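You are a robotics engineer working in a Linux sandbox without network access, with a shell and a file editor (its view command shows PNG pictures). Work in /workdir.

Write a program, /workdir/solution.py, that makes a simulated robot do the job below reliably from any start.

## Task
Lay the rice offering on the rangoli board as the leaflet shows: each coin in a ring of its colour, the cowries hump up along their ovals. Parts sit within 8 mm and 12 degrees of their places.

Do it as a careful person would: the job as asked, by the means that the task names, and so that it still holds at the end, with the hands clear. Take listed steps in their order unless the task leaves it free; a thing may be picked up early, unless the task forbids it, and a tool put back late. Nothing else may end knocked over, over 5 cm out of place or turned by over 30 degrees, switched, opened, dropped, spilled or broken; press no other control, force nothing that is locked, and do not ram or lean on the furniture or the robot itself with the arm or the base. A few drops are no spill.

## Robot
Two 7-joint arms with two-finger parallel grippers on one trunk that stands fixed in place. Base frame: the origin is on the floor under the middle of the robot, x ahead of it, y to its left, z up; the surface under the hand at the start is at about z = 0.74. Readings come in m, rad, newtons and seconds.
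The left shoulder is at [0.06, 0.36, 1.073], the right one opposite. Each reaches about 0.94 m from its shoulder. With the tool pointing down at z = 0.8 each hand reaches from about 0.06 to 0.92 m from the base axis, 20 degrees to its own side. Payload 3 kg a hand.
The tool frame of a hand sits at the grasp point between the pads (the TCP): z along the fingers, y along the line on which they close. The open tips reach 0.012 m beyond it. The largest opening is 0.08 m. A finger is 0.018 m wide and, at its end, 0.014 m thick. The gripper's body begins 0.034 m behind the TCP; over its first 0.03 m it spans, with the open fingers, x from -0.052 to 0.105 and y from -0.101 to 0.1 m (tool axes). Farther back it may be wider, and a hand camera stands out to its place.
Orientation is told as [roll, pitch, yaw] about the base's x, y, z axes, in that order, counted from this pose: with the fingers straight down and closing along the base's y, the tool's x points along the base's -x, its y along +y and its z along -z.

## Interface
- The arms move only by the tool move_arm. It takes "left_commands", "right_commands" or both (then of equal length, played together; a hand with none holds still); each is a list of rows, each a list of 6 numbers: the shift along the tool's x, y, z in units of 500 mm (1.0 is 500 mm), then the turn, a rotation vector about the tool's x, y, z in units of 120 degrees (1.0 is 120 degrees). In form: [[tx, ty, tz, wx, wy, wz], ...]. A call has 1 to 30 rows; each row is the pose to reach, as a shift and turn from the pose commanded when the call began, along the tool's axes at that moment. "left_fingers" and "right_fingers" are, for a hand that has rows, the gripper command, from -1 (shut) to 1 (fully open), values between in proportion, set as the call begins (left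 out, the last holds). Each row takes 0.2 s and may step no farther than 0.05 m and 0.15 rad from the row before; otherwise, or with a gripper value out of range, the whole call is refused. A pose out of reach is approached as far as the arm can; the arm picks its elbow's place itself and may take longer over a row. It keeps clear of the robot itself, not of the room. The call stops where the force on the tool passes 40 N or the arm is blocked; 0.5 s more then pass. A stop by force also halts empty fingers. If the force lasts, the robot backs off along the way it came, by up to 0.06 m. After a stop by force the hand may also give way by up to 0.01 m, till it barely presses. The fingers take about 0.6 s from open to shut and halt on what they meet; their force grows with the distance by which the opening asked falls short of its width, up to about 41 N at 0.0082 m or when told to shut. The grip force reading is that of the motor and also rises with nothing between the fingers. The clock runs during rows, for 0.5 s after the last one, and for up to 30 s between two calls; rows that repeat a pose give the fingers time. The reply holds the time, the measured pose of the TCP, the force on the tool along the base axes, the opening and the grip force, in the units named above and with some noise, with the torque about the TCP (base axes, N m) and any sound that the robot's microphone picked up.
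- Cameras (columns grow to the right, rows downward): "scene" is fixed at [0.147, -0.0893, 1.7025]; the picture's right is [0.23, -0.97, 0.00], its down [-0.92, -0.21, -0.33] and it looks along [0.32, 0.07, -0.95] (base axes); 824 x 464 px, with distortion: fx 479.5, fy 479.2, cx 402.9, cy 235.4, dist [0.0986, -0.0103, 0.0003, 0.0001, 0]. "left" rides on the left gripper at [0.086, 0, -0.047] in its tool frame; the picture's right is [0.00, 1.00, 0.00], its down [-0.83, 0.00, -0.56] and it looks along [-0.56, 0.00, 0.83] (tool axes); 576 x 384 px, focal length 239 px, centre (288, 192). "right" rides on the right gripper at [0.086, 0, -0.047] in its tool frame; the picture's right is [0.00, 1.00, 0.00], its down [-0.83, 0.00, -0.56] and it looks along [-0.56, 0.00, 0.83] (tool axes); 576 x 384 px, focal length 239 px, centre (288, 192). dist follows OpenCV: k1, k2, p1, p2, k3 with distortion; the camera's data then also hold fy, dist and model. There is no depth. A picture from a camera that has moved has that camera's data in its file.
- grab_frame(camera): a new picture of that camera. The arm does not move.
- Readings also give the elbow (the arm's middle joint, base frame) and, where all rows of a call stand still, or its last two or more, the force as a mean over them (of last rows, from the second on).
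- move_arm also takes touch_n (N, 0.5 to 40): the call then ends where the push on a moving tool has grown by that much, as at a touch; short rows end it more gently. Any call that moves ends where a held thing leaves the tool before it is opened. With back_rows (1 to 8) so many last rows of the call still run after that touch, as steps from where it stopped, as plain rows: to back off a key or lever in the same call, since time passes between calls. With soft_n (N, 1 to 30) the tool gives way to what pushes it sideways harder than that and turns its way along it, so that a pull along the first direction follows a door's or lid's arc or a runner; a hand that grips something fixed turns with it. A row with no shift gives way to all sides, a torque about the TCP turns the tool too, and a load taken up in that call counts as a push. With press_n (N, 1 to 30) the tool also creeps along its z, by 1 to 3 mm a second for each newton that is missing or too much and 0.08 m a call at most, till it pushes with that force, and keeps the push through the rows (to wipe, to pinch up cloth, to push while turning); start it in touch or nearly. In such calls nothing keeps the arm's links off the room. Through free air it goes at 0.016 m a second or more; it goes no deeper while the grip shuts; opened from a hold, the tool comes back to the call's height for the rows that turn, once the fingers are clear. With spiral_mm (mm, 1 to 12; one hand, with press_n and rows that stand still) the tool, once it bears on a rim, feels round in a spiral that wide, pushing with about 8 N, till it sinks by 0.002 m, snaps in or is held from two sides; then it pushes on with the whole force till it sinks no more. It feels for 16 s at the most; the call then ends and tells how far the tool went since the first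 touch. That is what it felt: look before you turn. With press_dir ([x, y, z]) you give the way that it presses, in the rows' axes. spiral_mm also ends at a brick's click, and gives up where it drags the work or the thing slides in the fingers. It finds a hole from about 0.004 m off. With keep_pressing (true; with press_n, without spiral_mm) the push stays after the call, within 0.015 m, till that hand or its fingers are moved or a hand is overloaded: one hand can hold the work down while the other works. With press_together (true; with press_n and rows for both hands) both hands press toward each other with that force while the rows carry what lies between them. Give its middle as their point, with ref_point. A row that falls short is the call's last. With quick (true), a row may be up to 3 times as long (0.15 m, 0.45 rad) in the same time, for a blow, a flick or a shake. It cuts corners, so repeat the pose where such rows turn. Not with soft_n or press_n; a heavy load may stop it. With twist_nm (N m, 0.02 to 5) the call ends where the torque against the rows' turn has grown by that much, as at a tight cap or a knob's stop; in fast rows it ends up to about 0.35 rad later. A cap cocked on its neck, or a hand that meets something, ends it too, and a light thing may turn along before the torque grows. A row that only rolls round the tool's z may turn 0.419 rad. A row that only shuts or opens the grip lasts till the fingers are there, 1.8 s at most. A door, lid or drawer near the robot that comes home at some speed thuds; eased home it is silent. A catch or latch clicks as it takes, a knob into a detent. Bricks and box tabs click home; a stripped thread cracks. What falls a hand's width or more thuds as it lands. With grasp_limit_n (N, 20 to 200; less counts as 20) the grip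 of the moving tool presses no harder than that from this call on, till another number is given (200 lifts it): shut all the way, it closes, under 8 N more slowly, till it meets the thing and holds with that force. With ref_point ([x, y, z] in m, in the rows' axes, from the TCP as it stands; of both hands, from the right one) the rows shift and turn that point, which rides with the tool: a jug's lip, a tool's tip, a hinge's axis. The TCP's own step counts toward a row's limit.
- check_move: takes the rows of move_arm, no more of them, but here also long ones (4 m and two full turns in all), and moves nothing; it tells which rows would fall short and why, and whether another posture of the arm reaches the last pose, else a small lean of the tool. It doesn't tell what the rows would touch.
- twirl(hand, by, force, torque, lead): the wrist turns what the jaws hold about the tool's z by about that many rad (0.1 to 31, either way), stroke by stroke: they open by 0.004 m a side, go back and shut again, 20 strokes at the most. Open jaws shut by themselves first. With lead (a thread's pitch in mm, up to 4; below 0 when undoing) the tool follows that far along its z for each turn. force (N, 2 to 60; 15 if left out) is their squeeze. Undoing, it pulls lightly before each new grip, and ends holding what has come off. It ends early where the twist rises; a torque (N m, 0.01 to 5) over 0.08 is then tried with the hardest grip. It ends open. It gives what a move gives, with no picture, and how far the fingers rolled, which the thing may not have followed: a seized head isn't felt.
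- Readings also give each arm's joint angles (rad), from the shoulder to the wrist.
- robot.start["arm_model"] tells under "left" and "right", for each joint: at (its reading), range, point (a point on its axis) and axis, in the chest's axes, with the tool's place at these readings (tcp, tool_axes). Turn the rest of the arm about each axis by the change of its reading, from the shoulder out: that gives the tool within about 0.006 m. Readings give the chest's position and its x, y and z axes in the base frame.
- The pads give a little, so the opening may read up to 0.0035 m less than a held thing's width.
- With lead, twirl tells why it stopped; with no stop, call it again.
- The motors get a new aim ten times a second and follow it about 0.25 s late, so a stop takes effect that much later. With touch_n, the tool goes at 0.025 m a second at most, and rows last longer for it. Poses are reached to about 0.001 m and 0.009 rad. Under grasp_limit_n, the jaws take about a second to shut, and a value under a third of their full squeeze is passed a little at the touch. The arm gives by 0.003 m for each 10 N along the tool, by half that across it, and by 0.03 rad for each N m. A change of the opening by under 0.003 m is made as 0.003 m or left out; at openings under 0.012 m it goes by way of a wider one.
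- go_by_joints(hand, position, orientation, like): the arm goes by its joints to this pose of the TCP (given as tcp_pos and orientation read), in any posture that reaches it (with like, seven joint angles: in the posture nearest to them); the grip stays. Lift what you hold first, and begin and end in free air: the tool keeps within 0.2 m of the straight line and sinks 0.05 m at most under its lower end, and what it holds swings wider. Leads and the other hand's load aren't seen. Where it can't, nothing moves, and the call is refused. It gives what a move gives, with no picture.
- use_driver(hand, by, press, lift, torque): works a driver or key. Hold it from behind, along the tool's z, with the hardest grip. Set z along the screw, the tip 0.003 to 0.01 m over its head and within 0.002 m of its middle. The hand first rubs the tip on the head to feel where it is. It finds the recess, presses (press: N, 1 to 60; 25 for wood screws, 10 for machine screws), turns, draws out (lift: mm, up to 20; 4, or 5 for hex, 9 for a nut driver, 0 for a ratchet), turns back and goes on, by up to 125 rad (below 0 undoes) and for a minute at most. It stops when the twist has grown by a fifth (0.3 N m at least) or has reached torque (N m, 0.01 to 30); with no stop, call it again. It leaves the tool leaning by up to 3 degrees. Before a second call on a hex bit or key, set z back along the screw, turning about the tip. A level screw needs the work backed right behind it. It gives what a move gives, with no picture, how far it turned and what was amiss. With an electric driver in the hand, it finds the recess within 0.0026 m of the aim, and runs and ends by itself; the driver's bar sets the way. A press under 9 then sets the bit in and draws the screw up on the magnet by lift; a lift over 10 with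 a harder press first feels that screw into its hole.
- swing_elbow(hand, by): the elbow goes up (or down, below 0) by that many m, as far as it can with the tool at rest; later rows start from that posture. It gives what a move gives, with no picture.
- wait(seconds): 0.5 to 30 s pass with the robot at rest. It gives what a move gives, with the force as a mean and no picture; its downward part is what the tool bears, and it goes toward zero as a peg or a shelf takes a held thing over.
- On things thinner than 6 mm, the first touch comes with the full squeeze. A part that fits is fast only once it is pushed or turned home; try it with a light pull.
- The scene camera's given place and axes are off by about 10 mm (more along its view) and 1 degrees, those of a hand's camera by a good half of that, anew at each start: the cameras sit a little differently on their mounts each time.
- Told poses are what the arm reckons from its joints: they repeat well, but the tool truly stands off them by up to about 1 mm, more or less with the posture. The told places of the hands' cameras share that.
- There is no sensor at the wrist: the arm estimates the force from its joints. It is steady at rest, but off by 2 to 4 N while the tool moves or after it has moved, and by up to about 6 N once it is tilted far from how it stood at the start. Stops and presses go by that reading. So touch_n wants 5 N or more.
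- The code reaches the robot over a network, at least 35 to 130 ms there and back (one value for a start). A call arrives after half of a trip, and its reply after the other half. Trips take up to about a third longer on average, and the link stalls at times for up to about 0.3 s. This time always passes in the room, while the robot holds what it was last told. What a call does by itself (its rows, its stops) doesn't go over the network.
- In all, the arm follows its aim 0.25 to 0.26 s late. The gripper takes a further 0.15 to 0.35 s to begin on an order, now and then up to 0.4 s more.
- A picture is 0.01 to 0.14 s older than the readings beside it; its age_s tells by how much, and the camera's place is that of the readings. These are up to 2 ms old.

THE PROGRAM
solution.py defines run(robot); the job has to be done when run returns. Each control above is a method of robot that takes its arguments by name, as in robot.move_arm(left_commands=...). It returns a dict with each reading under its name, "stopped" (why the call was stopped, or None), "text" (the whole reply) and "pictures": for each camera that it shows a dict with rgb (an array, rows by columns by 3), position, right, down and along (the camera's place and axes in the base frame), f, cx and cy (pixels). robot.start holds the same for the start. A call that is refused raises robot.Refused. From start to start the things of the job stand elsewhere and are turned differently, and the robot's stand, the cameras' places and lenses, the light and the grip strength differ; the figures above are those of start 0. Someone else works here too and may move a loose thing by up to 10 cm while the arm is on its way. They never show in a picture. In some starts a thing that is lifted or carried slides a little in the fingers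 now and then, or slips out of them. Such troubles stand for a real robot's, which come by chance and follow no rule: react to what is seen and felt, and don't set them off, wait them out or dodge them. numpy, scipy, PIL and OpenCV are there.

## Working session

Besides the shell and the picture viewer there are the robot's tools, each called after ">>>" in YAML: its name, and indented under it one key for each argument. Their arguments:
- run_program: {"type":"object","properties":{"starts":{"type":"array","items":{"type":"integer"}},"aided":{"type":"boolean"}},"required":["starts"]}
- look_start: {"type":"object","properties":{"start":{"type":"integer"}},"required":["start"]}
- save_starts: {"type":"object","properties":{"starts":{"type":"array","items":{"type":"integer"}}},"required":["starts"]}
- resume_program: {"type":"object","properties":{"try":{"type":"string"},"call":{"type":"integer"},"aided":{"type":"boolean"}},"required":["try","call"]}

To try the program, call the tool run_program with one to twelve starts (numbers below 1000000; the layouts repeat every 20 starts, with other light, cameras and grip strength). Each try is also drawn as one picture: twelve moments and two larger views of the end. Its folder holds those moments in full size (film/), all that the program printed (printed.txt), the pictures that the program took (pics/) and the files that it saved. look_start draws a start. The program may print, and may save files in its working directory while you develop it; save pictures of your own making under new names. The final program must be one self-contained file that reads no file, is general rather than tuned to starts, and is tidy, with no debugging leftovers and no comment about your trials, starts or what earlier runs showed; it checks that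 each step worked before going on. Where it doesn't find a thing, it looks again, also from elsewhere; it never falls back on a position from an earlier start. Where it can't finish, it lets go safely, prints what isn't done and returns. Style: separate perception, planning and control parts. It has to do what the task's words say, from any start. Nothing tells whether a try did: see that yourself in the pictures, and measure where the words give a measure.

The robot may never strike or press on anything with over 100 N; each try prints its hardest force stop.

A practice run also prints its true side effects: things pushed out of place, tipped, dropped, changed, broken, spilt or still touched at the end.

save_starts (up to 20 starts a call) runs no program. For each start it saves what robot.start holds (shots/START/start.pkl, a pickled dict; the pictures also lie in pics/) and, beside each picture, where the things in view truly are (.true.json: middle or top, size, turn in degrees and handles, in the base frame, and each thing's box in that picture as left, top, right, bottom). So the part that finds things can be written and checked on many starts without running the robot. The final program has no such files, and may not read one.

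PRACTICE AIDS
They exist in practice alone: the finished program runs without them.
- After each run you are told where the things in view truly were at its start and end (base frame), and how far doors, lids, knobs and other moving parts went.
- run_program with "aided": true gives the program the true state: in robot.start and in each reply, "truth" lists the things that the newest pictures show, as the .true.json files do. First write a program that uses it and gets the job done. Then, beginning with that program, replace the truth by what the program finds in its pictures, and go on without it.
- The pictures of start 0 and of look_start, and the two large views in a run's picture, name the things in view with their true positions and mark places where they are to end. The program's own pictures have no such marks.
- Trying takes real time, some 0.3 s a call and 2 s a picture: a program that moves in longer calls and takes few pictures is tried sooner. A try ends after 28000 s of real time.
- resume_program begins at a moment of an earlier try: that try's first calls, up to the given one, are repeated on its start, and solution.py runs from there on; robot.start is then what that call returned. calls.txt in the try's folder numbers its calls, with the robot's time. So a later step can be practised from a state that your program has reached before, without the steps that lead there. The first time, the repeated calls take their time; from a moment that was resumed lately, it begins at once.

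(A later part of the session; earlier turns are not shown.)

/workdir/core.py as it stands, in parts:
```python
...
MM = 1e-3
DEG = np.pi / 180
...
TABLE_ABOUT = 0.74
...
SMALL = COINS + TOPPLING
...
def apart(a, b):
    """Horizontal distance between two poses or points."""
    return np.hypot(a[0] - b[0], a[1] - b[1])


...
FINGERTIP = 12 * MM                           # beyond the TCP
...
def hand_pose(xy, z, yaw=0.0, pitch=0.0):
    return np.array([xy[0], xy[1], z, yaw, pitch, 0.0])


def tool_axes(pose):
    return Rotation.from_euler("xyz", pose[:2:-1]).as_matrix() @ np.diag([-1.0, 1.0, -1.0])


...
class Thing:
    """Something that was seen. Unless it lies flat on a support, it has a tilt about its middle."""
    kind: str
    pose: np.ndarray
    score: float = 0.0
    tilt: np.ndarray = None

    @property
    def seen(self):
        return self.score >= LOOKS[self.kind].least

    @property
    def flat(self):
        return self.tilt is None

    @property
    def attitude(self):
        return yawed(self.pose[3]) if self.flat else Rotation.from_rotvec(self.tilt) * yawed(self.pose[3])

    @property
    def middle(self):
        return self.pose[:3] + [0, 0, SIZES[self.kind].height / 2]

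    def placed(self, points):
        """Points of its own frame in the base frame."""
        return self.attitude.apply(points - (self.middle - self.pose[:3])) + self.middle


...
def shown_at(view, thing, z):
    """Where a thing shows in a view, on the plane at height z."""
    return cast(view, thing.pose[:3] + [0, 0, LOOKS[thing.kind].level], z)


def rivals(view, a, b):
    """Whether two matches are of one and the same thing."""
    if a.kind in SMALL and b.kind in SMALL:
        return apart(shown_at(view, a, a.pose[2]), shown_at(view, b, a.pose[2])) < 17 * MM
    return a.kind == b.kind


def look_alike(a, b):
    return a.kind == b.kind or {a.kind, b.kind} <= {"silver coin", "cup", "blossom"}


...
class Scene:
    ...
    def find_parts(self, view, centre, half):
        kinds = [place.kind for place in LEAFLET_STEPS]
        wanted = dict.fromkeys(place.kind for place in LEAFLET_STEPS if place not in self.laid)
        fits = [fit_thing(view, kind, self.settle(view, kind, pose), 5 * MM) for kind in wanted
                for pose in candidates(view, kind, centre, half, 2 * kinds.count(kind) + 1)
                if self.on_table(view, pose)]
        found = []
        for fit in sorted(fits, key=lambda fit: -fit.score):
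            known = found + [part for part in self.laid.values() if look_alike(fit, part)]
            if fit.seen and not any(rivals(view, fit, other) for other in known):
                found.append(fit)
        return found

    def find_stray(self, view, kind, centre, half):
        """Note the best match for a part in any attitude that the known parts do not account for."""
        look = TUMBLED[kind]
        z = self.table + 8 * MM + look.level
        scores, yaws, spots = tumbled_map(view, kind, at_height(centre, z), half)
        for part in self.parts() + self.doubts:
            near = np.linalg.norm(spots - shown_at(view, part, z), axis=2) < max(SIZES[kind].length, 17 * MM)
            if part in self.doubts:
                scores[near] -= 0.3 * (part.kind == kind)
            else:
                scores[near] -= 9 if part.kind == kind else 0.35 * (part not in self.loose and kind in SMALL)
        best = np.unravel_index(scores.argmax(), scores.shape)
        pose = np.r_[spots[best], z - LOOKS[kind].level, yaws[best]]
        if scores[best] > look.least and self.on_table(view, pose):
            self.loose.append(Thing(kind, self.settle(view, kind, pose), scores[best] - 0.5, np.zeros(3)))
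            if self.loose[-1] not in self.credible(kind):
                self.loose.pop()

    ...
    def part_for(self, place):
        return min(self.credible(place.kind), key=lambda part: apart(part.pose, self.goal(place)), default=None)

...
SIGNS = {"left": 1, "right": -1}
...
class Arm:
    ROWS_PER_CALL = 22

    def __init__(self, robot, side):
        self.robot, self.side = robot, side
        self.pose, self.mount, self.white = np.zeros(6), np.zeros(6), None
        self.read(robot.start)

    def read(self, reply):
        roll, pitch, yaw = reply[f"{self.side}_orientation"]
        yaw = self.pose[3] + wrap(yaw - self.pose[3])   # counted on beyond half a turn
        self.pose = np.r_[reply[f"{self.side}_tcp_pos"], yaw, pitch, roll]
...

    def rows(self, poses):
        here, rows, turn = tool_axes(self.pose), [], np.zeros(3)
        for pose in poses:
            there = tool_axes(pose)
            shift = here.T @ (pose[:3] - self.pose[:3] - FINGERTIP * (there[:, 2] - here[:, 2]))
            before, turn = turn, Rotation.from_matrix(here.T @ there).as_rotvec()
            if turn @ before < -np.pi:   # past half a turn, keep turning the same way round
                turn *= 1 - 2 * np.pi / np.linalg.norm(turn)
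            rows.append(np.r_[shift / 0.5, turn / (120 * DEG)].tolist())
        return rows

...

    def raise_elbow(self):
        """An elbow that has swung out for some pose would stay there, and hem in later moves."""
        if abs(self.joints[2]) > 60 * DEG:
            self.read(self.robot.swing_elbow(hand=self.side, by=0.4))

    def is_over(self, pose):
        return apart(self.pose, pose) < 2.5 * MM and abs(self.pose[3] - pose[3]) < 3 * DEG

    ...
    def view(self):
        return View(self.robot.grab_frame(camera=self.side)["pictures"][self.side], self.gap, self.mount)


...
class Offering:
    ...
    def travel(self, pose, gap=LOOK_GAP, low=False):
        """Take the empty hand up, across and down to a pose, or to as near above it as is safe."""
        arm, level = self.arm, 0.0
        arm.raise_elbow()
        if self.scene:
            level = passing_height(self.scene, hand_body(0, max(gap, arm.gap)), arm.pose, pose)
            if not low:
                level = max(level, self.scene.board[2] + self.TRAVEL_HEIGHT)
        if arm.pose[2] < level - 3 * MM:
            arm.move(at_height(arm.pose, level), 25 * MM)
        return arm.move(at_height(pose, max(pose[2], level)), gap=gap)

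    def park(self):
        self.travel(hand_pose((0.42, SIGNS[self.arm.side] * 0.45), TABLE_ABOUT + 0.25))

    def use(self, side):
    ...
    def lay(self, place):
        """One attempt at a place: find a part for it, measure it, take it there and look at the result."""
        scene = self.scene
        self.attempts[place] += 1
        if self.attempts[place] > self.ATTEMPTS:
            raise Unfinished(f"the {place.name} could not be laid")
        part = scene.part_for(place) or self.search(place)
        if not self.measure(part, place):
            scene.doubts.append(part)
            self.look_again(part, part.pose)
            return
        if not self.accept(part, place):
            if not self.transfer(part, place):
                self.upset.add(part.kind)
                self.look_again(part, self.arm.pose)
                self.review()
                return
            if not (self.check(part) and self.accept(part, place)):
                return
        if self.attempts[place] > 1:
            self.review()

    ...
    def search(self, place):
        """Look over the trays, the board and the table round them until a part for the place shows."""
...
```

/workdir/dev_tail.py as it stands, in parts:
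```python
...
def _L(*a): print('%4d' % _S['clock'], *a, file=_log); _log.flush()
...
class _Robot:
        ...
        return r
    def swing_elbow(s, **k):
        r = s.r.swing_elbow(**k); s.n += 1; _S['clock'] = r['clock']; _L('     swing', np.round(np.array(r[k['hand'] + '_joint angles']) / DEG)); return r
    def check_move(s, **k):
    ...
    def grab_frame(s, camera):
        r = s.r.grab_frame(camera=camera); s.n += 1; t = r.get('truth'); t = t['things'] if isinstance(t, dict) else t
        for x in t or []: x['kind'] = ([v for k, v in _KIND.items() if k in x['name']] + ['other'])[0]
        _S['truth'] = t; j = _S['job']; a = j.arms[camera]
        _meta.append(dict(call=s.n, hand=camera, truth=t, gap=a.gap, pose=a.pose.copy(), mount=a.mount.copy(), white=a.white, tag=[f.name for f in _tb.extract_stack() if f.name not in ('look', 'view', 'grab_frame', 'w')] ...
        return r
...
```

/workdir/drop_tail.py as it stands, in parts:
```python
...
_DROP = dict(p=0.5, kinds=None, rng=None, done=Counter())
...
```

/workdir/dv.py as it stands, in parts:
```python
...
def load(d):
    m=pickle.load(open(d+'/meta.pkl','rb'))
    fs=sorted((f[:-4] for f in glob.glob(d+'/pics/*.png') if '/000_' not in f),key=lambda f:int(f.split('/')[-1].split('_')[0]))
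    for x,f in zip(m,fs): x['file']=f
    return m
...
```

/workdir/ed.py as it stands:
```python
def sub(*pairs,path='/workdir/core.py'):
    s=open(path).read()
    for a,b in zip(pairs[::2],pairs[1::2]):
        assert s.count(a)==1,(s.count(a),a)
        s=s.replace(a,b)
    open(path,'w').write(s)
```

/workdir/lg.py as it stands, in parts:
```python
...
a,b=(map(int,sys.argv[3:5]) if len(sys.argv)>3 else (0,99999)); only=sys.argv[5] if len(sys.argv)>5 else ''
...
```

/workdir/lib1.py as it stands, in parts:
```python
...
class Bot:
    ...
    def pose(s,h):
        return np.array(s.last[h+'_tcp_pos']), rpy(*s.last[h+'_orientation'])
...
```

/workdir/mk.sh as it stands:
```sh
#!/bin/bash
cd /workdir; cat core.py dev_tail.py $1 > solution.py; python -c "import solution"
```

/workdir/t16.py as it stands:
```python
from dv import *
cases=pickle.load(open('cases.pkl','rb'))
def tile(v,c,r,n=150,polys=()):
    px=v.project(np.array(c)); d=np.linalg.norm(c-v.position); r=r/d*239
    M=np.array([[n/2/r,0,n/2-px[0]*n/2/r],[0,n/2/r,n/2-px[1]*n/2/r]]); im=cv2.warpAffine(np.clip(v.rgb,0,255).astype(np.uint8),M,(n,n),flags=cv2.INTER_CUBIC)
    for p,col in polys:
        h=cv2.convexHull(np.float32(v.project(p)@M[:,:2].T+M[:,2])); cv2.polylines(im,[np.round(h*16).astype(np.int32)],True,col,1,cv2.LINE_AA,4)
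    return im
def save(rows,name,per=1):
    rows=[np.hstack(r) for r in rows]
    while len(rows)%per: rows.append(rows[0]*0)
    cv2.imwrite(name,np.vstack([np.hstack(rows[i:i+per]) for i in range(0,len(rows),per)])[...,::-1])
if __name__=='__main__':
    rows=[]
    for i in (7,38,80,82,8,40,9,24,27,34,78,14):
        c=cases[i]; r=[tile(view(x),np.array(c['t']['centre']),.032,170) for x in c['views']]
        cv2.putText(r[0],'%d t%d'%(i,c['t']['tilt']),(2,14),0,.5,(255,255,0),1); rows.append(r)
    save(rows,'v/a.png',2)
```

```bash
cd /workdir && python - <<'E'
from ed import sub
def cut(a,b,new):
    s=open('core.py').read(); i=s.index(a); j=s.index(b,i); open('core.py','w').write(s[:i]+new+s[j:])
cut('    def raise_elbow(self):','    def is_over','''    def untwist(self):
        """Come back to the same hand pose with the elbow upright; only for a hand in free air."""
        tcp = self.pose[:3] - FINGERTIP * tool_axes(self.pose)[:, 2]
        self.read(self.robot.go_by_joints(hand=self.side, position=tcp.tolist(), orientation=self.pose[:2:-1].tolist(),
                                          like=self.UPRIGHT))

''')
sub('''        arm.raise_elbow()
''','','''    ROWS_PER_CALL = 22
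''','''    ROWS_PER_CALL = 22
    UPRIGHT = [0.0, 0.0, 0.0, 2.3, 0.0, 0.85, 0.0]   # joint angles
''','''    def rows(self, poses):
''','''    @property
    def twisted(self):
        """Whether the upper arm is wound up; it would stay so, and hem in later moves."""
        return abs(self.joints[0] - self.joints[2]) > 130 * DEG

    def rows(self, poses):
''','''        self.travel(hand_pose((0.42, SIGNS[self.arm.side] * 0.45), TABLE_ABOUT + 0.25))
''','''        aside = hand_pose((0.42, SIGNS[self.arm.side] * 0.45), TABLE_ABOUT + 0.25)
        self.travel(aside)
        if self.arm.twisted and self.arm.is_over(aside):
            self.arm.untwist()
''','''        part = scene.part_for(place) or self.search(place)
''','''        if self.arm.twisted:
            self.park()
        part = scene.part_for(place) or self.search(place)
''')
cut('def rivals(view, a, b):','def look_alike','''def rivals(view, a, b, within=17 * MM):
    """Whether two matches are of one and the same thing."""
    if a.kind in SMALL and b.kind in SMALL:
        return apart(shown_at(view, a, a.pose[2]), shown_at(view, b, a.pose[2])) < within
    return a.kind == b.kind


''')
cut('''        found = []
        for fit in sorted(fits, key=lambda fit: -fit.score):''','    def find_stray','''        found = []
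        for fit in sorted(fits, key=self.standing, reverse=True):
            laid = any(rivals(view, fit, part, (17 if look_alike(fit, part) else 7) * MM) for part in self.laid.values())
            if fit.seen and not laid and not any(rivals(view, fit, other) for other in found):
                found.append(fit)
        return found

    def standing(self, fit):
        """A match's score, raised if such a part was seen there before."""
        return fit.score + 0.25 * any(part.kind == fit.kind and apart(part.pose, fit.pose) < 8 * MM for part in self.loose)

''')
sub("""    def swing_elbow(s, **k):
        r = s.r.swing_elbow(**k); s.n += 1; _S['clock'] = r['clock']; _L('     swing',""","""    def go_by_joints(s, **k):
        _L('     twisted', np.round(np.array(_S['job'].arm.joints) / DEG))
        r = s.r.go_by_joints(**k); s.n += 1; _S['clock'] = r['clock']; _L('     swing', r['stopped'], r[k['hand'] + '_tcp_pos'],""","truth=t, gap=a.gap,","truth=t, joints=a.joints, gap=a.gap,",path='dev_tail.py')
E
cat > drop2_tail.py <<'E'
_DROP.update(p=.45, kinds=('cup', 'blossom', 'leaf', 'stool', 'cowrie', 'gold coin', 'silver coin'))
Offering.ATTEMPTS = 9
E
./mk.sh "drop_tail.py drop2_tail.py"
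```

```text
(no output)
```

>>> run_program:
  starts: [110,111,112,113,114,115]
  aided: true

```text
start 110: the program ran to its end; ended at 1151 s after 502 calls; force stops 0; side effects: none; picture: runs/028_start110/film.png
truly, at the start (base frame, m): painted rangoli board middle [0.505, 0.024, 0.75], turned -87.0 degrees; large gold coin middle [0.368, 0.318, 0.755], turned -90.0 degrees; large gold coin middle [0.472, 0.318, 0.755], turned -90.0 degrees; large silver coin middle [0.524, 0.317, 0.755], turned -90.0 degrees; large silver coin middle [0.42, 0.318, 0.755], turned -90.0 degrees; large money cowrie middle [0.368, 0.247, 0.753], turned -90.0 degrees; large money cowrie middle [0.42, 0.246, 0.753], turned 90.0 degrees; large money cowrie middle [0.472, 0.246, 0.753], turned -90.0 degrees; large money cowrie middle [0.524, 0.245, 0.753], turned 90.0 degrees; double jasmine blossom middle [0.394, -0.264, 0.753], turned -91.0 degrees; double jasmine blossom middle [0.393, -0.312, 0.753], turned -91.0 degrees; oblong brass stool middle [0.54, -0.262, 0.76], turned -91.0 degrees; narrow betel leaf middle [0.468, -0.26, 0.754], turned -91.0 degrees; heaped rice cup middle [0.395, -0.21, 0.759], turned -91.0 degrees; leaf and flower tray middle [0.472, -0.26, 0.748], turned -91.0 degrees; rice offering leaflet middle [0.789, 0.006, 0.873], turned -93.0 degrees
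truly, at the end (base frame, m): painted rangoli board middle [0.505, 0.024, 0.75], turned -87.0 degrees; large gold coin middle [0.408, 0.115, 0.761], turned 96.0 degrees; large gold coin middle [0.593, 0.122, 0.761], turned -88.0 degrees; large silver coin middle [0.602, -0.063, 0.761], turned -87.0 degrees; large silver coin middle [0.418, -0.072, 0.761], turned -88.0 degrees; large money cowrie middle [0.406, 0.021, 0.769], turned -88.0 degrees; large money cowrie middle [0.502, 0.125, 0.769], turned 3.0 degrees; large money cowrie middle [0.51, -0.074, 0.769], turned -177.0 degrees; large money cowrie middle [0.605, 0.03, 0.769], turned 93.0 degrees; double jasmine blossom middle [0.509, -0.012, 0.799], turned -64.0 degrees; double jasmine blossom middle [0.506, 0.064, 0.799], turned -86.0 degrees; oblong brass stool middle [0.507, 0.027, 0.775], turned -87.0 degrees; narrow betel leaf middle [0.505, 0.022, 0.787], turned -86.0 degrees; heaped rice cup middle [0.508, 0.026, 0.806], turned -86.0 degrees; coin and shell tray middle [0.446, 0.282, 0.747], turned -90.0 degrees; leaf and flower tray middle [0.472, -0.26, 0.748], turned -91.0 degrees
The offering is laid.

start 111: the program ran to its end; ended at 938 s after 429 calls; force stops 0; side effects: none; picture: runs/028_start111/film.png
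truly, at the start (base frame, m): painted rangoli board middle [0.5, -0.02, 0.75], turned -85.0 degrees; large gold coin middle [0.393, 0.268, 0.755], turned -92.0 degrees; large gold coin middle [0.497, 0.264, 0.755], turned -92.0 degrees; large silver coin middle [0.549, 0.262, 0.755], turned -92.0 degrees; large silver coin middle [0.445, 0.266, 0.755], turned -92.0 degrees; large money cowrie middle [0.39, 0.196, 0.753], turned -92.0 degrees; large money cowrie middle [0.442, 0.194, 0.753], turned 88.0 degrees; large money cowrie middle [0.494, 0.192, 0.753], turned -92.0 degrees; large money cowrie middle [0.546, 0.19, 0.753], turned 88.0 degrees; double jasmine blossom middle [0.394, -0.32, 0.753], turned -82.0 degrees; double jasmine blossom middle [0.401, -0.368, 0.753], turned -82.0 degrees; oblong brass stool middle [0.537, -0.293, 0.76], turned -82.0 degrees; narrow betel leaf middle [0.466, -0.303, 0.754], turned -82.0 degrees; heaped rice cup middle [0.386, -0.267, 0.759], turned -82.0 degrees; coin and shell tray middle [0.47, 0.229, 0.747], turned -92.0 degrees; leaf and flower tray middle [0.47, -0.303, 0.748], turned -82.0 degrees
truly, at the end (base frame, m): painted rangoli board middle [0.5, -0.02, 0.75], turned -85.0 degrees; large gold coin middle [0.398, 0.064, 0.761], turned -90.0 degrees; large gold coin middle [0.586, 0.081, 0.761], turned -85.0 degrees; large silver coin middle [0.602, -0.106, 0.761], turned -85.0 degrees; large silver coin middle [0.416, -0.121, 0.761], turned -85.0 degrees; large money cowrie middle [0.4, -0.029, 0.769], turned -85.0 degrees; large money cowrie middle [0.492, 0.078, 0.769], turned -175.0 degrees; large money cowrie middle [0.51, -0.121, 0.768], turned -175.0 degrees; large money cowrie middle [0.6, -0.01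, 0.769], turned 95.0 degrees; double jasmine blossom middle [0.504, -0.058, 0.799], turned -137.0 degrees; double jasmine blossom middle [0.497, 0.017, 0.799], turned -83.0 degrees; oblong brass stool middle [0.499, -0.021, 0.775], turned -85.0 degrees; narrow betel leaf middle [0.502, -0.028, 0.787], turned -85.0 degrees; heaped rice cup middle [0.501, -0.02, 0.806], turned -84.0 degrees; leaf and flower tray middle [0.47, -0.303, 0.748], turned -82.0 degrees; coin and shell tray middle [0.47, 0.229, 0.747], turned -92.0 degrees
The offering is laid.

start 112: the program ran to its end; ended at 1128 s after 496 calls; force stops 0; side effects: none; picture: runs/028_start112/film.png
truly, at the start (base frame, m): painted rangoli board middle [0.493, -0.076, 0.75], turned -94.0 degrees; large gold coin middle [0.387, 0.216, 0.755], turned -90.0 degrees; large gold coin middle [0.491, 0.216, 0.755], turned -90.0 degrees; large silver coin middle [0.543, 0.216, 0.755], turned -90.0 degrees; large silver coin middle [0.439, 0.216, 0.755], turned -90.0 degrees; large money cowrie middle [0.387, 0.145, 0.753], turned -90.0 degrees; large money cowrie middle [0.439, 0.144, 0.753], turned 90.0 degrees; large money cowrie middle [0.491, 0.145, 0.753], turned -90.0 degrees; large money cowrie middle [0.543, 0.144, 0.753], turned 90.0 degrees; double jasmine blossom middle [0.414, -0.373, 0.753], turned -79.0 degrees; double jasmine blossom middle [0.423, -0.42, 0.753], turned -79.0 degrees; oblong brass stool middle [0.557, -0.34, 0.76], turned -79.0 degrees; narrow betel leaf middle [0.486, -0.353, 0.754], turned -79.0 degrees; heaped rice cup middle [0.404, -0.32, 0.759], turned -79.0 degrees; leaf and flower tray middle [0.49, -0.352, 0.748], turned -79.0 degrees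; coin and shell tray middle [0.465, 0.18, 0.747], turned -90.0 degrees
truly, at the end (base frame, m): painted rangoli board middle [0.493, -0.075, 0.75], turned -94.0 degrees; large gold coin middle [0.406, 0.024, 0.761], turned -94.0 degrees; large gold coin middle [0.592, 0.011, 0.761], turned -49.0 degrees; large silver coin middle [0.581, -0.175, 0.761], turned 71.0 degrees; large silver coin middle [0.392, -0.162, 0.761], turned -95.0 degrees; large money cowrie middle [0.395, -0.07, 0.769], turned -94.0 degrees; large money cowrie middle [0.501, 0.025, 0.769], turned 176.0 degrees; large money cowrie middle [0.486, -0.176, 0.769], turned -3.0 degrees; large money cowrie middle [0.593, -0.082, 0.769], turned 86.0 degrees; double jasmine blossom middle [0.49, -0.114, 0.799], turned 112.0 degrees; double jasmine blossom middle [0.495, -0.041, 0.799], turned -93.0 degrees; oblong brass stool middle [0.492, -0.077, 0.775], turned -94.0 degrees; narrow betel leaf middle [0.492, -0.082, 0.787], turned -94.0 degrees; heaped rice cup middle [0.493, -0.076, 0.806], turned -95.0 degrees; leaf and flower tray middle [0.49, -0.352, 0.748], turned -79.0 degrees; coin and shell tray middle [0.465, 0.18, 0.747], turned -90.0 degrees
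The offering is laid.

start 113: the program ran to its end; ended at 1620 s after 644 calls; force stops 0; side effects: none; picture: runs/028_start113/film.png
truly, at the start (base frame, m): painted rangoli board middle [0.584, -0.019, 0.75], turned -97.0 degrees; large gold coin middle [0.494, 0.265, 0.755], turned -87.0 degrees; large gold coin middle [0.598, 0.271, 0.755], turned -87.0 degrees; large silver coin middle [0.65, 0.273, 0.755], turned -87.0 degrees; large silver coin middle [0.546, 0.268, 0.755], turned -87.0 degrees; large money cowrie middle [0.498, 0.194, 0.753], turned -87.0 degrees; large money cowrie middle [0.55, 0.196, 0.753], turned 93.0 degrees; large money cowrie middle [0.602, 0.199, 0.753], turned -87.0 degrees; large money cowrie middle [0.654, 0.201, 0.753], turned 93.0 degrees; double jasmine blossom middle [0.48, -0.326, 0.753], turned -80.0 degrees; double jasmine blossom middle [0.489, -0.373, 0.753], turned -80.0 degrees; oblong brass stool middle [0.623, -0.294, 0.76], turned -80.0 degrees; narrow betel leaf middle [0.552, -0.307, 0.754], turned -80.0 degrees; heaped rice cup middle [0.471, -0.273, 0.759], turned -80.0 degrees; leaf and flower tray middle [0.556, -0.306, 0.748], turned -80.0 degrees; coin and shell tray middle [0.574, 0.233, 0.747], turned -87.0 degrees
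truly, at the end (base frame, m): painted rangoli board middle [0.584, -0.02, 0.75], turned -97.0 degrees; large gold coin middle [0.501, 0.087, 0.761], turned -94.0 degrees; large gold coin middle [0.689, 0.063, 0.761], turned -52.0 degrees; large silver coin middle [0.663, -0.122, 0.761], turned -88.0 degrees; large silver coin middle [0.479, -0.1, 0.761], turned -97.0 degrees; large money cowrie middle [0.485, -0.008, 0.769], turned -97.0 degrees; large money cowrie middle [0.571, -0.117, 0.769], turned 174.0 degrees; large money cowrie middle [0.596, 0.08, 0.769], turned -6.0 degrees; large money cowrie middle [0.682, -0.031, 0.769], turned 84.0 degrees; double jasmine blossom middle [0.579, -0.056, 0.799], turned -97.0 degrees; double jasmine blossom middle [0.588, 0.019, 0.799], turned -94.0 degrees; oblong brass stool middle [0.583, -0.018, 0.775], turned -98.0 degrees; narrow betel leaf middle [0.582, -0.024, 0.787], turned -97.0 degrees; heaped rice cup middle [0.479, -0.166, 0.726], turned 148.0 degrees; leaf and flower tray middle [0.556, -0.306, 0.748], turned -80.0 degrees; coin and shell tray middle [0.574, 0.234, 0.747], turned -87.0 degrees
Postponed: the cup could not be laid.
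Postponed: the cup could not be laid.
Postponed: the cup could not be laid.
Not done: cup.

start 114: the program ran to its end; ended at 1565 s after 602 calls; force stops 0; side effects: none; picture: runs/028_start114/film.png
truly, at the start (base frame, m): painted rangoli board middle [0.482, 0.019, 0.75], turned -92.0 degrees; large gold coin middle [0.397, 0.308, 0.755], turned -86.0 degrees; large gold coin middle [0.501, 0.316, 0.755], turned -86.0 degrees; large silver coin middle [0.553, 0.32, 0.755], turned -86.0 degrees; large silver coin middle [0.449, 0.312, 0.755], turned -86.0 degrees; large money cowrie middle [0.403, 0.237, 0.753], turned -86.0 degrees; large money cowrie middle [0.454, 0.24, 0.753], turned 94.0 degrees; large money cowrie middle [0.506, 0.245, 0.753], turned -86.0 degrees; large money cowrie middle [0.558, 0.248, 0.753], turned 94.0 degrees; double jasmine blossom middle [0.379, -0.257, 0.753], turned -83.0 degrees; oblong brass stool middle [0.524, -0.234, 0.76], turned -83.0 degrees; narrow betel leaf middle [0.452, -0.242, 0.754], turned -83.0 degrees; heaped rice cup middle [0.373, -0.204, 0.759], turned -83.0 degrees; leaf and flower tray middle [0.456, -0.242, 0.748], turned -83.0 degrees; coin and shell tray middle [0.478, 0.278, 0.747], turned -86.0 degrees; rice offering leaflet middle [0.773, 0.027, 0.873], turned -104.0 degrees
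truly, at the end (base frame, m): painted rangoli board middle [0.482, 0.019, 0.75], turned -92.0 degrees; large gold coin middle [0.392, 0.117, 0.761], turned -92.0 degrees; large silver coin middle [0.574, -0.078, 0.761], turned -46.0 degrees; large silver coin middle [0.387, -0.071, 0.761], turned -91.0 degrees; large money cowrie middle [0.382, 0.023, 0.769], turned -91.0 degrees; large money cowrie middle [0.479, -0.079, 0.768], turned 178.0 degrees; large money cowrie middle [0.583, 0.016, 0.769], turned -91.0 degrees; double jasmine blossom middle [0.379, -0.257, 0.753], turned -83.0 degrees; double jasmine blossom middle [0.385, -0.305, 0.753], turned -83.0 degrees; oblong brass stool middle [0.482, 0.02, 0.775], turned -92.0 degrees; narrow betel leaf middle [0.461, -0.125, 0.76], turned -83.0 degrees; heaped rice cup middle [0.373, -0.204, 0.759], turned -83.0 degrees; coin and shell tray middle [0.478, 0.278, 0.747], turned -86.0 degrees; leaf and flower tray middle [0.456, -0.242, 0.748], turned -83.0 degrees
Postponed: the leaf could not be laid.
Postponed: the leaf could not be laid.
Postponed: the leaf could not be laid.
Not done: leaf, cup, blossom at the leaf's tip, blossom at the leaf's base.

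start 115: the program ran to its end; ended at 1840 s after 678 calls; force stops 0; side effects: none; picture: runs/028_start115/film.png
truly, at the start (base frame, m): painted rangoli board middle [0.535, -0.08, 0.75], turned -96.0 degrees; large gold coin middle [0.411, 0.217, 0.755], turned -93.0 degrees; large gold coin middle [0.514, 0.213, 0.755], turned -93.0 degrees; large silver coin middle [0.566, 0.21, 0.755], turned -93.0 degrees; large silver coin middle [0.462, 0.215, 0.755], turned -93.0 degrees; large money cowrie middle [0.407, 0.146, 0.753], turned -93.0 degrees; large money cowrie middle [0.459, 0.143, 0.753], turned 87.0 degrees; large money cowrie middle [0.511, 0.141, 0.753], turned -93.0 degrees; large money cowrie middle [0.563, 0.138, 0.753], turned 87.0 degrees; double jasmine blossom middle [0.448, -0.342, 0.753], turned -98.0 degrees; double jasmine blossom middle [0.441, -0.389, 0.753], turned -98.0 degrees; oblong brass stool middle [0.593, -0.357, 0.76], turned -98.0 degrees; narrow betel leaf middle [0.522, -0.346, 0.754], turned -98.0 degrees; heaped rice cup middle [0.455, -0.288, 0.759], turned -98.0 degrees; leaf and flower tray middle [0.526, -0.347, 0.748], turned -98.0 degrees; coin and shell tray middle [0.487, 0.178, 0.747], turned -93.0 degrees
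truly, at the end (base frame, m): painted rangoli board middle [0.535, -0.083, 0.75], turned -96.0 degrees; large gold coin middle [0.43, 0.126, 0.746], turned -94.0 degrees; large gold coin middle [0.637, 0.002, 0.761], turned -98.0 degrees; large silver coin middle [0.618, -0.185, 0.761], turned -95.0 degrees; large silver coin middle [0.433, -0.166, 0.761], turned -96.0 degrees; large money cowrie middle [0.436, -0.069, 0.769], turned -96.0 degrees; large money cowrie middle [0.544, 0.019, 0.769], turned 176.0 degrees; large money cowrie middle [0.526, -0.178, 0.769], turned -4.0 degrees; large money cowrie middle [0.633, -0.088, 0.769], turned -96.0 degrees; double jasmine blossom middle [0.45, -0.343, 0.753], turned -100.0 degrees; double jasmine blossom middle [0.441, -0.393, 0.753], turned -100.0 degrees; oblong brass stool middle [0.534, -0.082, 0.775], turned -95.0 degrees; narrow betel leaf middle [0.442, -0.279, 0.76], turned 86.0 degrees; heaped rice cup middle [0.467, -0.292, 0.759], turned -74.0 degrees; leaf and flower tray middle [0.527, -0.351, 0.748], turned -100.0 degrees; coin and shell tray middle [0.487, 0.178, 0.747], turned -93.0 degrees
Postponed: the near gold coin could not be laid.
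Postponed: the leaf could not be laid.
Postponed: the near gold coin could not be laid.
Postponed: the leaf could not be laid.
Postponed: the near gold coin could not be laid.
Postponed: the leaf could not be laid.
Not done: near gold coin, leaf, cup, blossom at the leaf's tip, blossom at the leaf's base.
```

```bash
cd /workdir; python ev.py 028 | cut -c1-330; grep -c DROP runs/028*/log.txt
```

```text
028_start110 max 3.6mm (blossom at the leaf's base) 1.0deg tilt 180 | 1151 END calls 502 cpu 236 missing [] | 118:LOST 132:TILT 133:TILT 133:TILT 133:touchdown 154:TILT 158:TILT 232:LOST 298:REJECT 331:TILT 380:LOST 391:TILT 406:TILT 524:TILT 593:swing 637:LOST 649:TILT 726:LOST 742:inspect False 794:TILT 846:LOST 852:TILT 910:T
028_start111 max 3.4mm (leaf) 0.0deg tilt 0 |  937 END calls 429 cpu 142 missing [] | 176:LOST 197:touchdown 316:LOST 340:REJECT 457:LOST 475:inspect False 554:LOST 571:TILT 572:TILT 572:inspect False 572:TILT 590:TILT 620:FAILED 647:TILT 683:UNSEEN 683:TILT 759:LOST
028_start112 max 4.0mm (blossom at the leaf's base) 1.0deg tilt 180 | 1127 END calls 496 cpu 248 missing [] | 137:LOST 150:TILT 152:TILT 152:TILT 152:touchdown 178:TILT 182:TILT 258:LOST 269:TILT 322:TILT 366:LOST 375:TILT 427:REJECT 443:REJECT 482:TILT 542:swing 641:LOST 652:TILT 668:TILT 728:UNSEEN 728:TILT 740:swing 755:TILT 
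028_start113 max 179.8mm (cup) 1.0deg tilt 180 | 1620 END calls 644 cpu 403 missing ['cup'] | 203:LOST 229:TILT 281:REJECT 301:REJECT 536:LOST 617:REJECT 713:LOST 736:TILT 792:FAILED 819:TILT 862:FAILED 918:swing 933:REJECT 933:touchdown 993:TILT 1029:FAILED 1058:TILT 1107:FAILED 1174:FAILED 1227:REJECT 1227:touchdown 1293:UNSEE
028_start114 max 330.9mm (blossom at the leaf's base) 9.0deg tilt 17 | 1564 END calls 602 cpu 347 missing ['leaf', 'cup', "blossom at the leaf's tip", "blossom a | 116:LOST 132:touchdown 234:LOST 312:LOST 396:FAILED 397:short 491:LOST 662:LOST 689:TILT 756:REJECT 772:REJECT 888:LOST 903:UNSEEN 903:TILT 903:inspect False 903:TILT
028_start115 max 310.8mm (blossom at the leaf's base) 178.0deg tilt 36 | 1840 END calls 678 cpu 489 missing ['near gold coin', 'leaf', 'cup', "blossom at the leaf' | 92:LOST 143:LOST 162:touchdown 175:FAILED 199:touchdown 232:FAILED 256:touchdown 288:FAILED 313:touchdown 345:FAILED 369:touchdown 402:FAILED 420:swing 435:touchdow
runs/028_start110/log.txt:7
runs/028_start111/log.txt:5
runs/028_start112/log.txt:4
runs/028_start113/log.txt:3
runs/028_start114/log.txt:5
runs/028_start115/log.txt:4
```

```bash
cd /workdir
python - <<'E'
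from dv import *
for s in (110,112,113):
    m=pickle.load(open('runs/028_start%d/meta.pkl'%s,'rb')); print(s,[(t['kind'],t['tilt']) for t in m[-1]['truth'] if t['tilt']>5])
E
python lg.py 028 113 0 9999 cup | cut -c1-620
```

```text
110 [('gold coin', 180)]
112 [('silver coin', 180)]
113 [('cup', 180)]
692 == cup  ; plan right (472 -272 757 -30) (583 -18 804 -2) open 54 cost 3.6 ; pick gap 39 15.9N ; DROP ; LOST (521 -161 798 -18)  ; SURVEY #319  cup*(477 -104 760 0)0.75e -1 61 z711 TILT 180
720 == cup  ; ex #329 cup (480 -99 741 -4) tilt 11 @161 1.61 e 1 66 z712 TILT 180 ; plan right (481 -88 771 -94 lean58) (577 -11 824 -52 lean68) open 54 cost 21.2 ; pick FAILED (481 -88 771 -93 lean58) gap 53 0.0N ; SURVEY #341  cup*(473 -97 760 0)0.75e -5 68 z712 TILT 180
803 == cup  ; ex #351 cup (480 -100 741 -3) tilt 9 @175 1.62 e 1 65 z712 TILT 180 ; plan right (491 -103 767 160 lean46) (594 -22 819 156 lean46) open 54 cost 23.3 ; pick FAILED (492 -103 767 160 lean46) gap 54 0.1N ; SURVEY #360  cup*(645 -122 760 0)0.69e 166 43 z711 TILT 180 ; ex #370 silver (469 -94 760 83) tilt 2 @-64 1.54 e 0 -0 z760
977 == cup  ; ex #406 cup (668 -124 741 1) tilt 10 @62 1.61 e 189 41 z711 TILT 180 ; plan right (677 -129 766 152 lean38) (590 -24 818 144 lean46) open 54 cost 18.0 ; pick FAILED (677 -129 765 152 lean38) gap 54 0.0N ; SURVEY #415  cup*(660 -124 760 0)0.70e 181 41 z712 TILT 180
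1041 == cup  ; ex #425 cup (667 -122 741 -5) tilt 8 @140 1.60 e 188 43 z711 TILT 180 ; plan right (670 -111 767 -100 lean46) (578 -10 821 -57 lean58) open 54 cost 24.0 ; pick FAILED (670 -111 767 -100 lean46) gap 53 0.1N ; SURVEY #436  cup*(660 -123 760 0)0.72e 181 42 z712 TILT 180
1117 == cup  ; ex #446 cup (668 -125 742 -5) tilt 12 @42 1.59 ; plan right (671 -136 767 102 lean46) (585 -28 821 101 lean58) open 54 cost 24.3 ; pick FAILED (671 -136 767 102 lean46) gap 54 0.1N ; SURVEY #456  cup*(682 47 760 0)0.66e 203 213 z711 TILT 180 ; ex #467 silver (667 -113 760 83) tilt 1 @83 1.58 e 0 -0 z760
1263 == cup  ; ex #501 cup NONE ; fit inspect #505 cup (685 60 760 0) 0.42 UNSEEN e 206 226 z711 TILT 180 ; inspect False (682 47 760 0) e 203 213 z711 TILT 180 ; SURVEY #507  cup*(661 -109 760 0)0.86e 182 56 z711 TILT 180
1296 == cup  ; ex #515 cup (665 -123 741 9) tilt 10 @-88 1.56 e 186 42 z711 TILT 180 ; plan right (676 -126 767 167 lean46) (593 -24 817 151 lean38) open 54 cost 34.0 ; pick FAILED (676 -126 767 167 lean46) gap 53 0.1N ; SURVEY #525  ; ex #536 silver (653 -120 761 83) tilt 1 @128 1.53 e 0 0 z760
1427 == cup  ; SURVEY #561  cup*(500 98 760 0)0.52e 21 264 z712 TILT 180 ; ex #569 cup (501 86 742 53) tilt 150 @89 1.27 e 22 252 z711 TILT 180 ; plan left (491 89 765 -16 lean46) (513 206 756 3 lean-28) open 54 cost 115.1 ; pick FAILED (491 90 766 -16 lean46) gap 54 0.1N ; SURVEY #578  cup*(471 -85 760 0)0.69e -7 80 z712 TILT 180
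1614 == cup  ; END calls 644 cpu 403 missing ['cup'] ; 
```

```bash
cd /workdir && python lg.py 028 114 0 9999 "leaf (" | cut -c1-560; echo; python lg.py 028 115 0 9999 "near gold" | cut -c1-420 | head -5;  python lg.py 028 115 0 9999 "leaf (" | cut -c1-560
```

```text
1044 == leaf  ; plan right (451 -232 754 97) (482 25 791 88) open 73 cost 4.7 ; pick gap 56 19.3N ; DROP ; LOST (472 -63 805 91)  ; SURVEY #428  leaf*(472 -119 740 -88)0.53e 5 0 z737 dyaw -1 TILT 19
1074 == leaf  ; ex #438 leaf (467 -117 758 -89) tilt 11 @-20 1.06 e 0 2 z737 dyaw -2 TILT 19 ; plan right (467 -101 761 91) (482 31 792 87 lean10) open 76 cost 11 touchdown ; stop touch z760.6 ; pick gap 56 19.1N ; stop the held thing left the tool; the comman z780.5 ; LOST (467 -101 780 90)  ; SURVEY #448  leaf(472 -117 740 279)0.77e 11 7 z738 dyaw 2 TILT 17
1124 == leaf  ; inspect False (460 -120 740 279) e -0 4 z738 dyaw 2 TILT 17 ; ex #463 leaf (458 -121 745 -83) tilt 26 @87 0.90 e -2 3 z738 dyaw -0 TILT 17 ; plan right (459 -130 734 98) (481 6 794 89) open 72 cost 164 touchdown ; stop touch z740.5 ; stop touch z740.5 ; pick FAILED (458 -131 740 98) gap 72 0.0N ; SURVEY #473  leaf(472 -115 740 278)0.76e 11 9 z738 dyaw 1 TILT 17
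1192 == leaf  ; ex #483 leaf (456 -122 743 -83) tilt 32 @88 0.86 e -4 3 z738 dyaw -0 TILT 17 ; plan right (457 -127 729 98) (481 6 795 92 lean10) open 70 cost 249 touchdown ; stop touch z740.7 ; stop touch z740.7 ; pick FAILED (456 -127 740 99) gap 72 0.1N ; SURVEY #493  leaf(472 -116 740 277)0.76e 11 8 z738 dyaw 0 TILT 17
1254 == leaf  ; ex #503 leaf (456 -122 743 -83) tilt 33 @89 0.85 e -4 2 z738 dyaw 0 TILT 17 ; plan right (457 -128 728 99) (481 6 796 92 lean10) open 70 cost 280 touchdown ; stop touch z740.7 ; stop touch z740.6 ; pick FAILED (457 -128 740 99) gap 69 0.0N ; SURVEY #513  leaf(473 -114 740 278)0.75e 12 10 z738 dyaw 1 TILT 17
1314 == leaf  ; ex #523 leaf (456 -122 743 -83) tilt 32 @90 0.87 e -4 2 z738 dyaw 0 TILT 17 ; plan right (457 -128 729 99) (481 9 794 89) open 70 cost 274 touchdown ; stop touch z741.0 ; stop touch z740.9 ; pick FAILED (457 -128 740 99) gap 69 0.0N ; SURVEY #533  leaf(473 -114 740 278)0.76e 12 10 z738 dyaw 1 TILT 17
1375 == leaf  ; ex #543 leaf (457 -121 744 -83) tilt 29 @87 0.87 e -3 3 z738 dyaw -0 TILT 17 ; plan right (458 -130 731 98) (481 3 796 92 lean10) open 70 cost 256 touchdown ; stop touch z740.5 ; stop touch z740.4 ; pick FAILED (459 -130 740 98) gap 72 0.1N ; SURVEY #553  leaf(472 -114 740 278)0.77e 11 10 z738 dyaw 1 TILT 17
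1435 == leaf  ; ex #563 leaf (458 -123 744 -82) tilt 29 @89 0.89 e -2 1 z738 dyaw 1 TILT 17 ; plan right (458 -129 731 99) (481 9 794 89) open 70 cost 265 touchdown ; stop touch z740.8 ; stop touch z740.8 ; pick FAILED (459 -130 740 99) gap 72 0.1N ; SURVEY #573  leaf(472 -114 740 278)0.77e 11 10 z738 dyaw 1 TILT 17
1496 == leaf  ; ex #583 leaf (457 -123 744 -83) tilt 29 @88 0.88 e -3 1 z738 dyaw -0 TILT 17 ; plan right (458 -129 731 98) (481 9 794 89) open 70 cost 281 touchdown ; stop touch z740.6 ; stop touch z740.6 ; pick FAILED (458 -129 740 98) gap 72 0.5N ; SURVEY #593  leaf(472 -115 740 278)0.75e 11 9 z738 dyaw 1 TILT 17
1559 == leaf  ; END calls 602 cpu 347 missing ['leaf', 'cup', "blossom at the leaf's tip", "blossom at the leaf's base"] ; 

127 == near gold  ; plan left (409 217 752 30) (450 22 760 27) open 46 cost 0.7 ; pick gap 30 17.0N ; DROP ; LOST (440 71 777 28)  ; SURVEY #72 f gold c(427 126 744 87)1.16e -2 0 z745
152 == near gold  ; plan left (432 126 745 0) (453 22 760 -3) open 46 cost 157 touchdown ; stop touch z753.2 ; stop touch z753.2 ; pick FAILED (432 125 753 -0) gap 44 0.1N ; SURVEY #86 f gold c(427 126 744 87)1.19e -2 0 z745
183 == near gold  ; ex #96 gold (428 125 744 87) tilt 6 @120 1.60 e -1 -0 z745 ; plan left (431 125 745 0) (453 22 760 -3) open 46 cost 169 touchdown ; stop touch z753.4 ; stop touch z753.4 ; pick FAILED (431 125 753 -0) gap 46 0.1N ; SURVEY #105  gold c(428 126 744 87)1.22e -1 0 z745
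241 == near gold  ; ex #115 gold (428 125 744 87) tilt 7 @110 1.52 e -1 -0 z745 ; plan left (431 125 745 0) (453 22 760 -3) open 46 cost 181 touchdown ; stop touch z753.4 ; stop touch z753.3 ; pick FAILED (431 125 753 -0) gap 46 0.1N ; SURVEY #124  gold c(427 126 744 87)1.22e -2 0 z745
297 == near gold  ; ex #134 gold (429 125 744 87) tilt 2 @42 1.53 e -0 -0 z745 ; plan left (432 125 745 0) (453 22 760 -3) open 46 cost 193 touchdown ; stop touch z753.3 ; stop touch z753.3 ; pick FAILED (432 125 753 0) gap 46 0.2N ; SURVEY #143  gold c(428 126 744 87)1.19e -1 0 z745
1242 == leaf  ; inspect False (443 -271 744 92) e 5 -6 z740 dyaw 6 TILT 47 ; ex #487 leaf (437 -264 767 85) tilt 46 @-92 1.40 e -0 0 z740 dyaw -1 TILT 47 ; plan right (436 -284 745 -96) (535 -64 790 83) open 73 cost 85.3 ; stop touch z768.6 ; stop touch z768.5 ; pick FAILED (438 -285 768 -96) gap 71 0.1N ; SURVEY #497  leaf(444 -261 744 84)0.87e 6 5 z740 dyaw -2 TILT 47
1312 == leaf  ; ex #508 leaf (438 -265 767 85) tilt 46 @-92 1.40 e 0 0 z740 dyaw -1 TILT 47 ; plan right (437 -273 749 -96 lean30) (535 -72 799 79 lean20) open 73 cost 87.0 ; stop touch z771.7 ; stop touch z771.4 ; pick FAILED (438 -273 773 -96 lean30) gap 71 0.1N ; SURVEY #518  leaf(443 -269 744 90)0.92e 6 -3 z740 dyaw 4 TILT 48
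1376 == leaf  ; ex #528 leaf (437 -264 767 86) tilt 48 @-93 1.38 e 0 1 z740 dyaw -0 TILT 48 ; plan right (438 -263 749 -95 lean30) (533 -86 794 84 lean30) open 73 cost 94.0 ; stop touch z755.7 ; stop touch z755.7 ; pick FAILED (437 -263 757 -95 lean30) gap 71 0.6N ; SURVEY #539  leaf(442 -271 744 90)0.89e 6 -3 z740 dyaw 4 TILT 49
1440 == leaf  ; ex #550 leaf (436 -267 767 86) tilt 47 @-93 1.38 e 0 0 z740 dyaw -0 TILT 49 ; plan right (434 -299 745 -95) (537 -52 790 84) open 73 cost 88.6 ; stop touch z768.5 ; stop touch z768.8 ; pick FAILED (434 -298 768 -95) gap 71 0.1N ; SURVEY #561  leaf(441 -272 744 91)0.90e 5 -4 z741 dyaw 5 TILT 50
1508 == leaf  ; ex #571 leaf (435 -268 767 85) tilt 48 @-93 1.34 e -0 -0 z741 dyaw -1 TILT 50 ; plan right (437 -250 755 -96 lean38) (531 -101 801 80 lean30) open 70 cost 98 touchdown ; stop touch z754.4 ; pick FAILED (435 -249 755 -96 lean37) gap 69 0.2N ; SURVEY #584  leaf(448 -273 744 88)0.88e 6 4 z739 dyaw -0 TILT 35
1581 == leaf  ; twisted [ 119.   36. -133.  154.   32.   57.  -39.] ; swing None [0.4206, -0.4516, 0.999] [-16. -25.   1. 156.   2.  50. -16.] ; ex #596 leaf (442 -276 760 88) tilt 34 @-91 1.44 e 0 1 z739 dyaw 0 TILT 35 ; plan right (441 -300 767 88 lean58) (536 -60 813 -96 lean58) open 73 cost 83 touchdown ; stop touch z772.6 ; stop touch z772.2 ; pick FAILED (441 -300 778 87 lean58) gap 73 0.5N ; SURVEY #606  leaf(447 -271 744 88)0.92e 5 6 z739 dyaw -0 TILT 35
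1648 == leaf  ; ex #616 leaf (442 -276 761 88) tilt 34 @-91 1.43 e -0 1 z739 dyaw 0 TILT 35 ; plan right (442 -269 766 88 lean58) (533 -91 811 -96 lean58) open 56 cost 128 touchdown ; stop touch z767.2 ; stop touch z767.2 ; pick FAILED (442 -270 772 88 lean58) gap 55 0.0N ; SURVEY #625  leaf(447 -272 744 88)0.95e 5 5 z739 dyaw -0 TILT 35
1703 == leaf  ; ex #635 leaf (442 -280 761 87) tilt 34 @-90 1.44 e 0 -2 z739 dyaw -1 TILT 35 ; plan right (441 -307 765 -93 lean58) (536 -56 810 84 lean58) open 73 cost 81 touchdown ; stop touch z768.4 ; stop touch z767.4 ; stop touch z765.8 ; stop touch z764.8 ; stop touch z765.0 ; pick FAILED (441 -307 770 -94 lean58) gap 71 0.0N ; SURVEY #650  leaf(447 -274 744 86)0.89e 5 4 z739 dyaw -0 TILT 36
1774 == leaf  ; ex #660 leaf (442 -281 761 85) tilt 36 @-93 1.42 e 0 -2 z739 dyaw -1 TILT 36 ; plan right (441 -287 765 85 lean58) (534 -77 811 -96 lean58) open 70 cost 87 touchdown ; stop touch z771.5 ; stop touch z771.8 ; pick FAILED (441 -287 777 85 lean58) gap 69 0.0N ; SURVEY #669  leaf(446 -274 744 85)0.95e 4 4 z738 dyaw -1 TILT 36
1834 == leaf  ; END calls 678 cpu 489 missing ['near gold', 'leaf', 'cup', "blossom at the leaf's tip", "blossom at the leaf's base"] ; 
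```

```bash
cd /workdir && python - <<'E'
from t16 import *
rows=[]
for s,calls,c,r in ((113,(329,),(.479,-.165,.745),.07),(114,(463,),(.46,-.125,.755),.09),(115,(96,),(.429,.126,.746),.06),(115,(487,),(.437,-.264,.767),.09)):
    m=load('runs/028_start%d'%s); i=[k for k,x in enumerate(m) if x['call']==calls[0]][0]
    rows.append([tile(view(x),np.array(c),r,260) for x in m[i-3:i+1]])
save(rows,'v/a.png')
m=load('runs/028_start113')
for x in m:
    if 305<x['call']<345: print(x['call'],x['tag'],[(t['centre'],t['tilt'],t['foot_top_z']) for t in x['truth'] if t['kind']=='cup'])
E
grep -n "== leaf" runs/028_start115/log.txt | head -2; python lg.py 028 115 1150 1241 | cut -c1-700
```

```text
307 inspect [([0.471, -0.273, 0.759], 0, [0.745, 0.774])]
309 inspect [([0.471, -0.273, 0.759], 0, [0.745, 0.774])]
319 survey [([0.479, -0.166, 0.726], 180, [0.711, 0.741])]
321 review [([0.479, -0.166, 0.726], 180, [0.711, 0.74])]
323 examine [([0.479, -0.166, 0.726], 180, [0.711, 0.74])]
325 examine [([0.479, -0.166, 0.726], 180, [0.711, 0.74])]
327 examine [([0.479, -0.166, 0.726], 180, [0.711, 0.74])]
329 examine [([0.479, -0.166, 0.726], 180, [0.712, 0.741])]
341 survey [([0.479, -0.166, 0.726], 180, [0.712, 0.741])]
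343 review [([0.479, -0.166, 0.726], 180, [0.711, 0.74])]
290:1242 == leaf (534.2 -84.4 789.7 -95)
310:1312 == leaf (534.2 -84.4 789.7 -95)
1180 == stool  ; plan right (593 -357 761 82) (534 -79 776 85) open 70 cost 1.3 ; pick gap 55 20.7N ; DROP ; LOST (560 -200 811 83)  ; SURVEY #454  stool(566 -258 744 91)1.04e 0 2 z740 dyaw -0 leaf(440 -273 744 96)0.76e 2 -8 z740 dyaw 10 TILT 47
```

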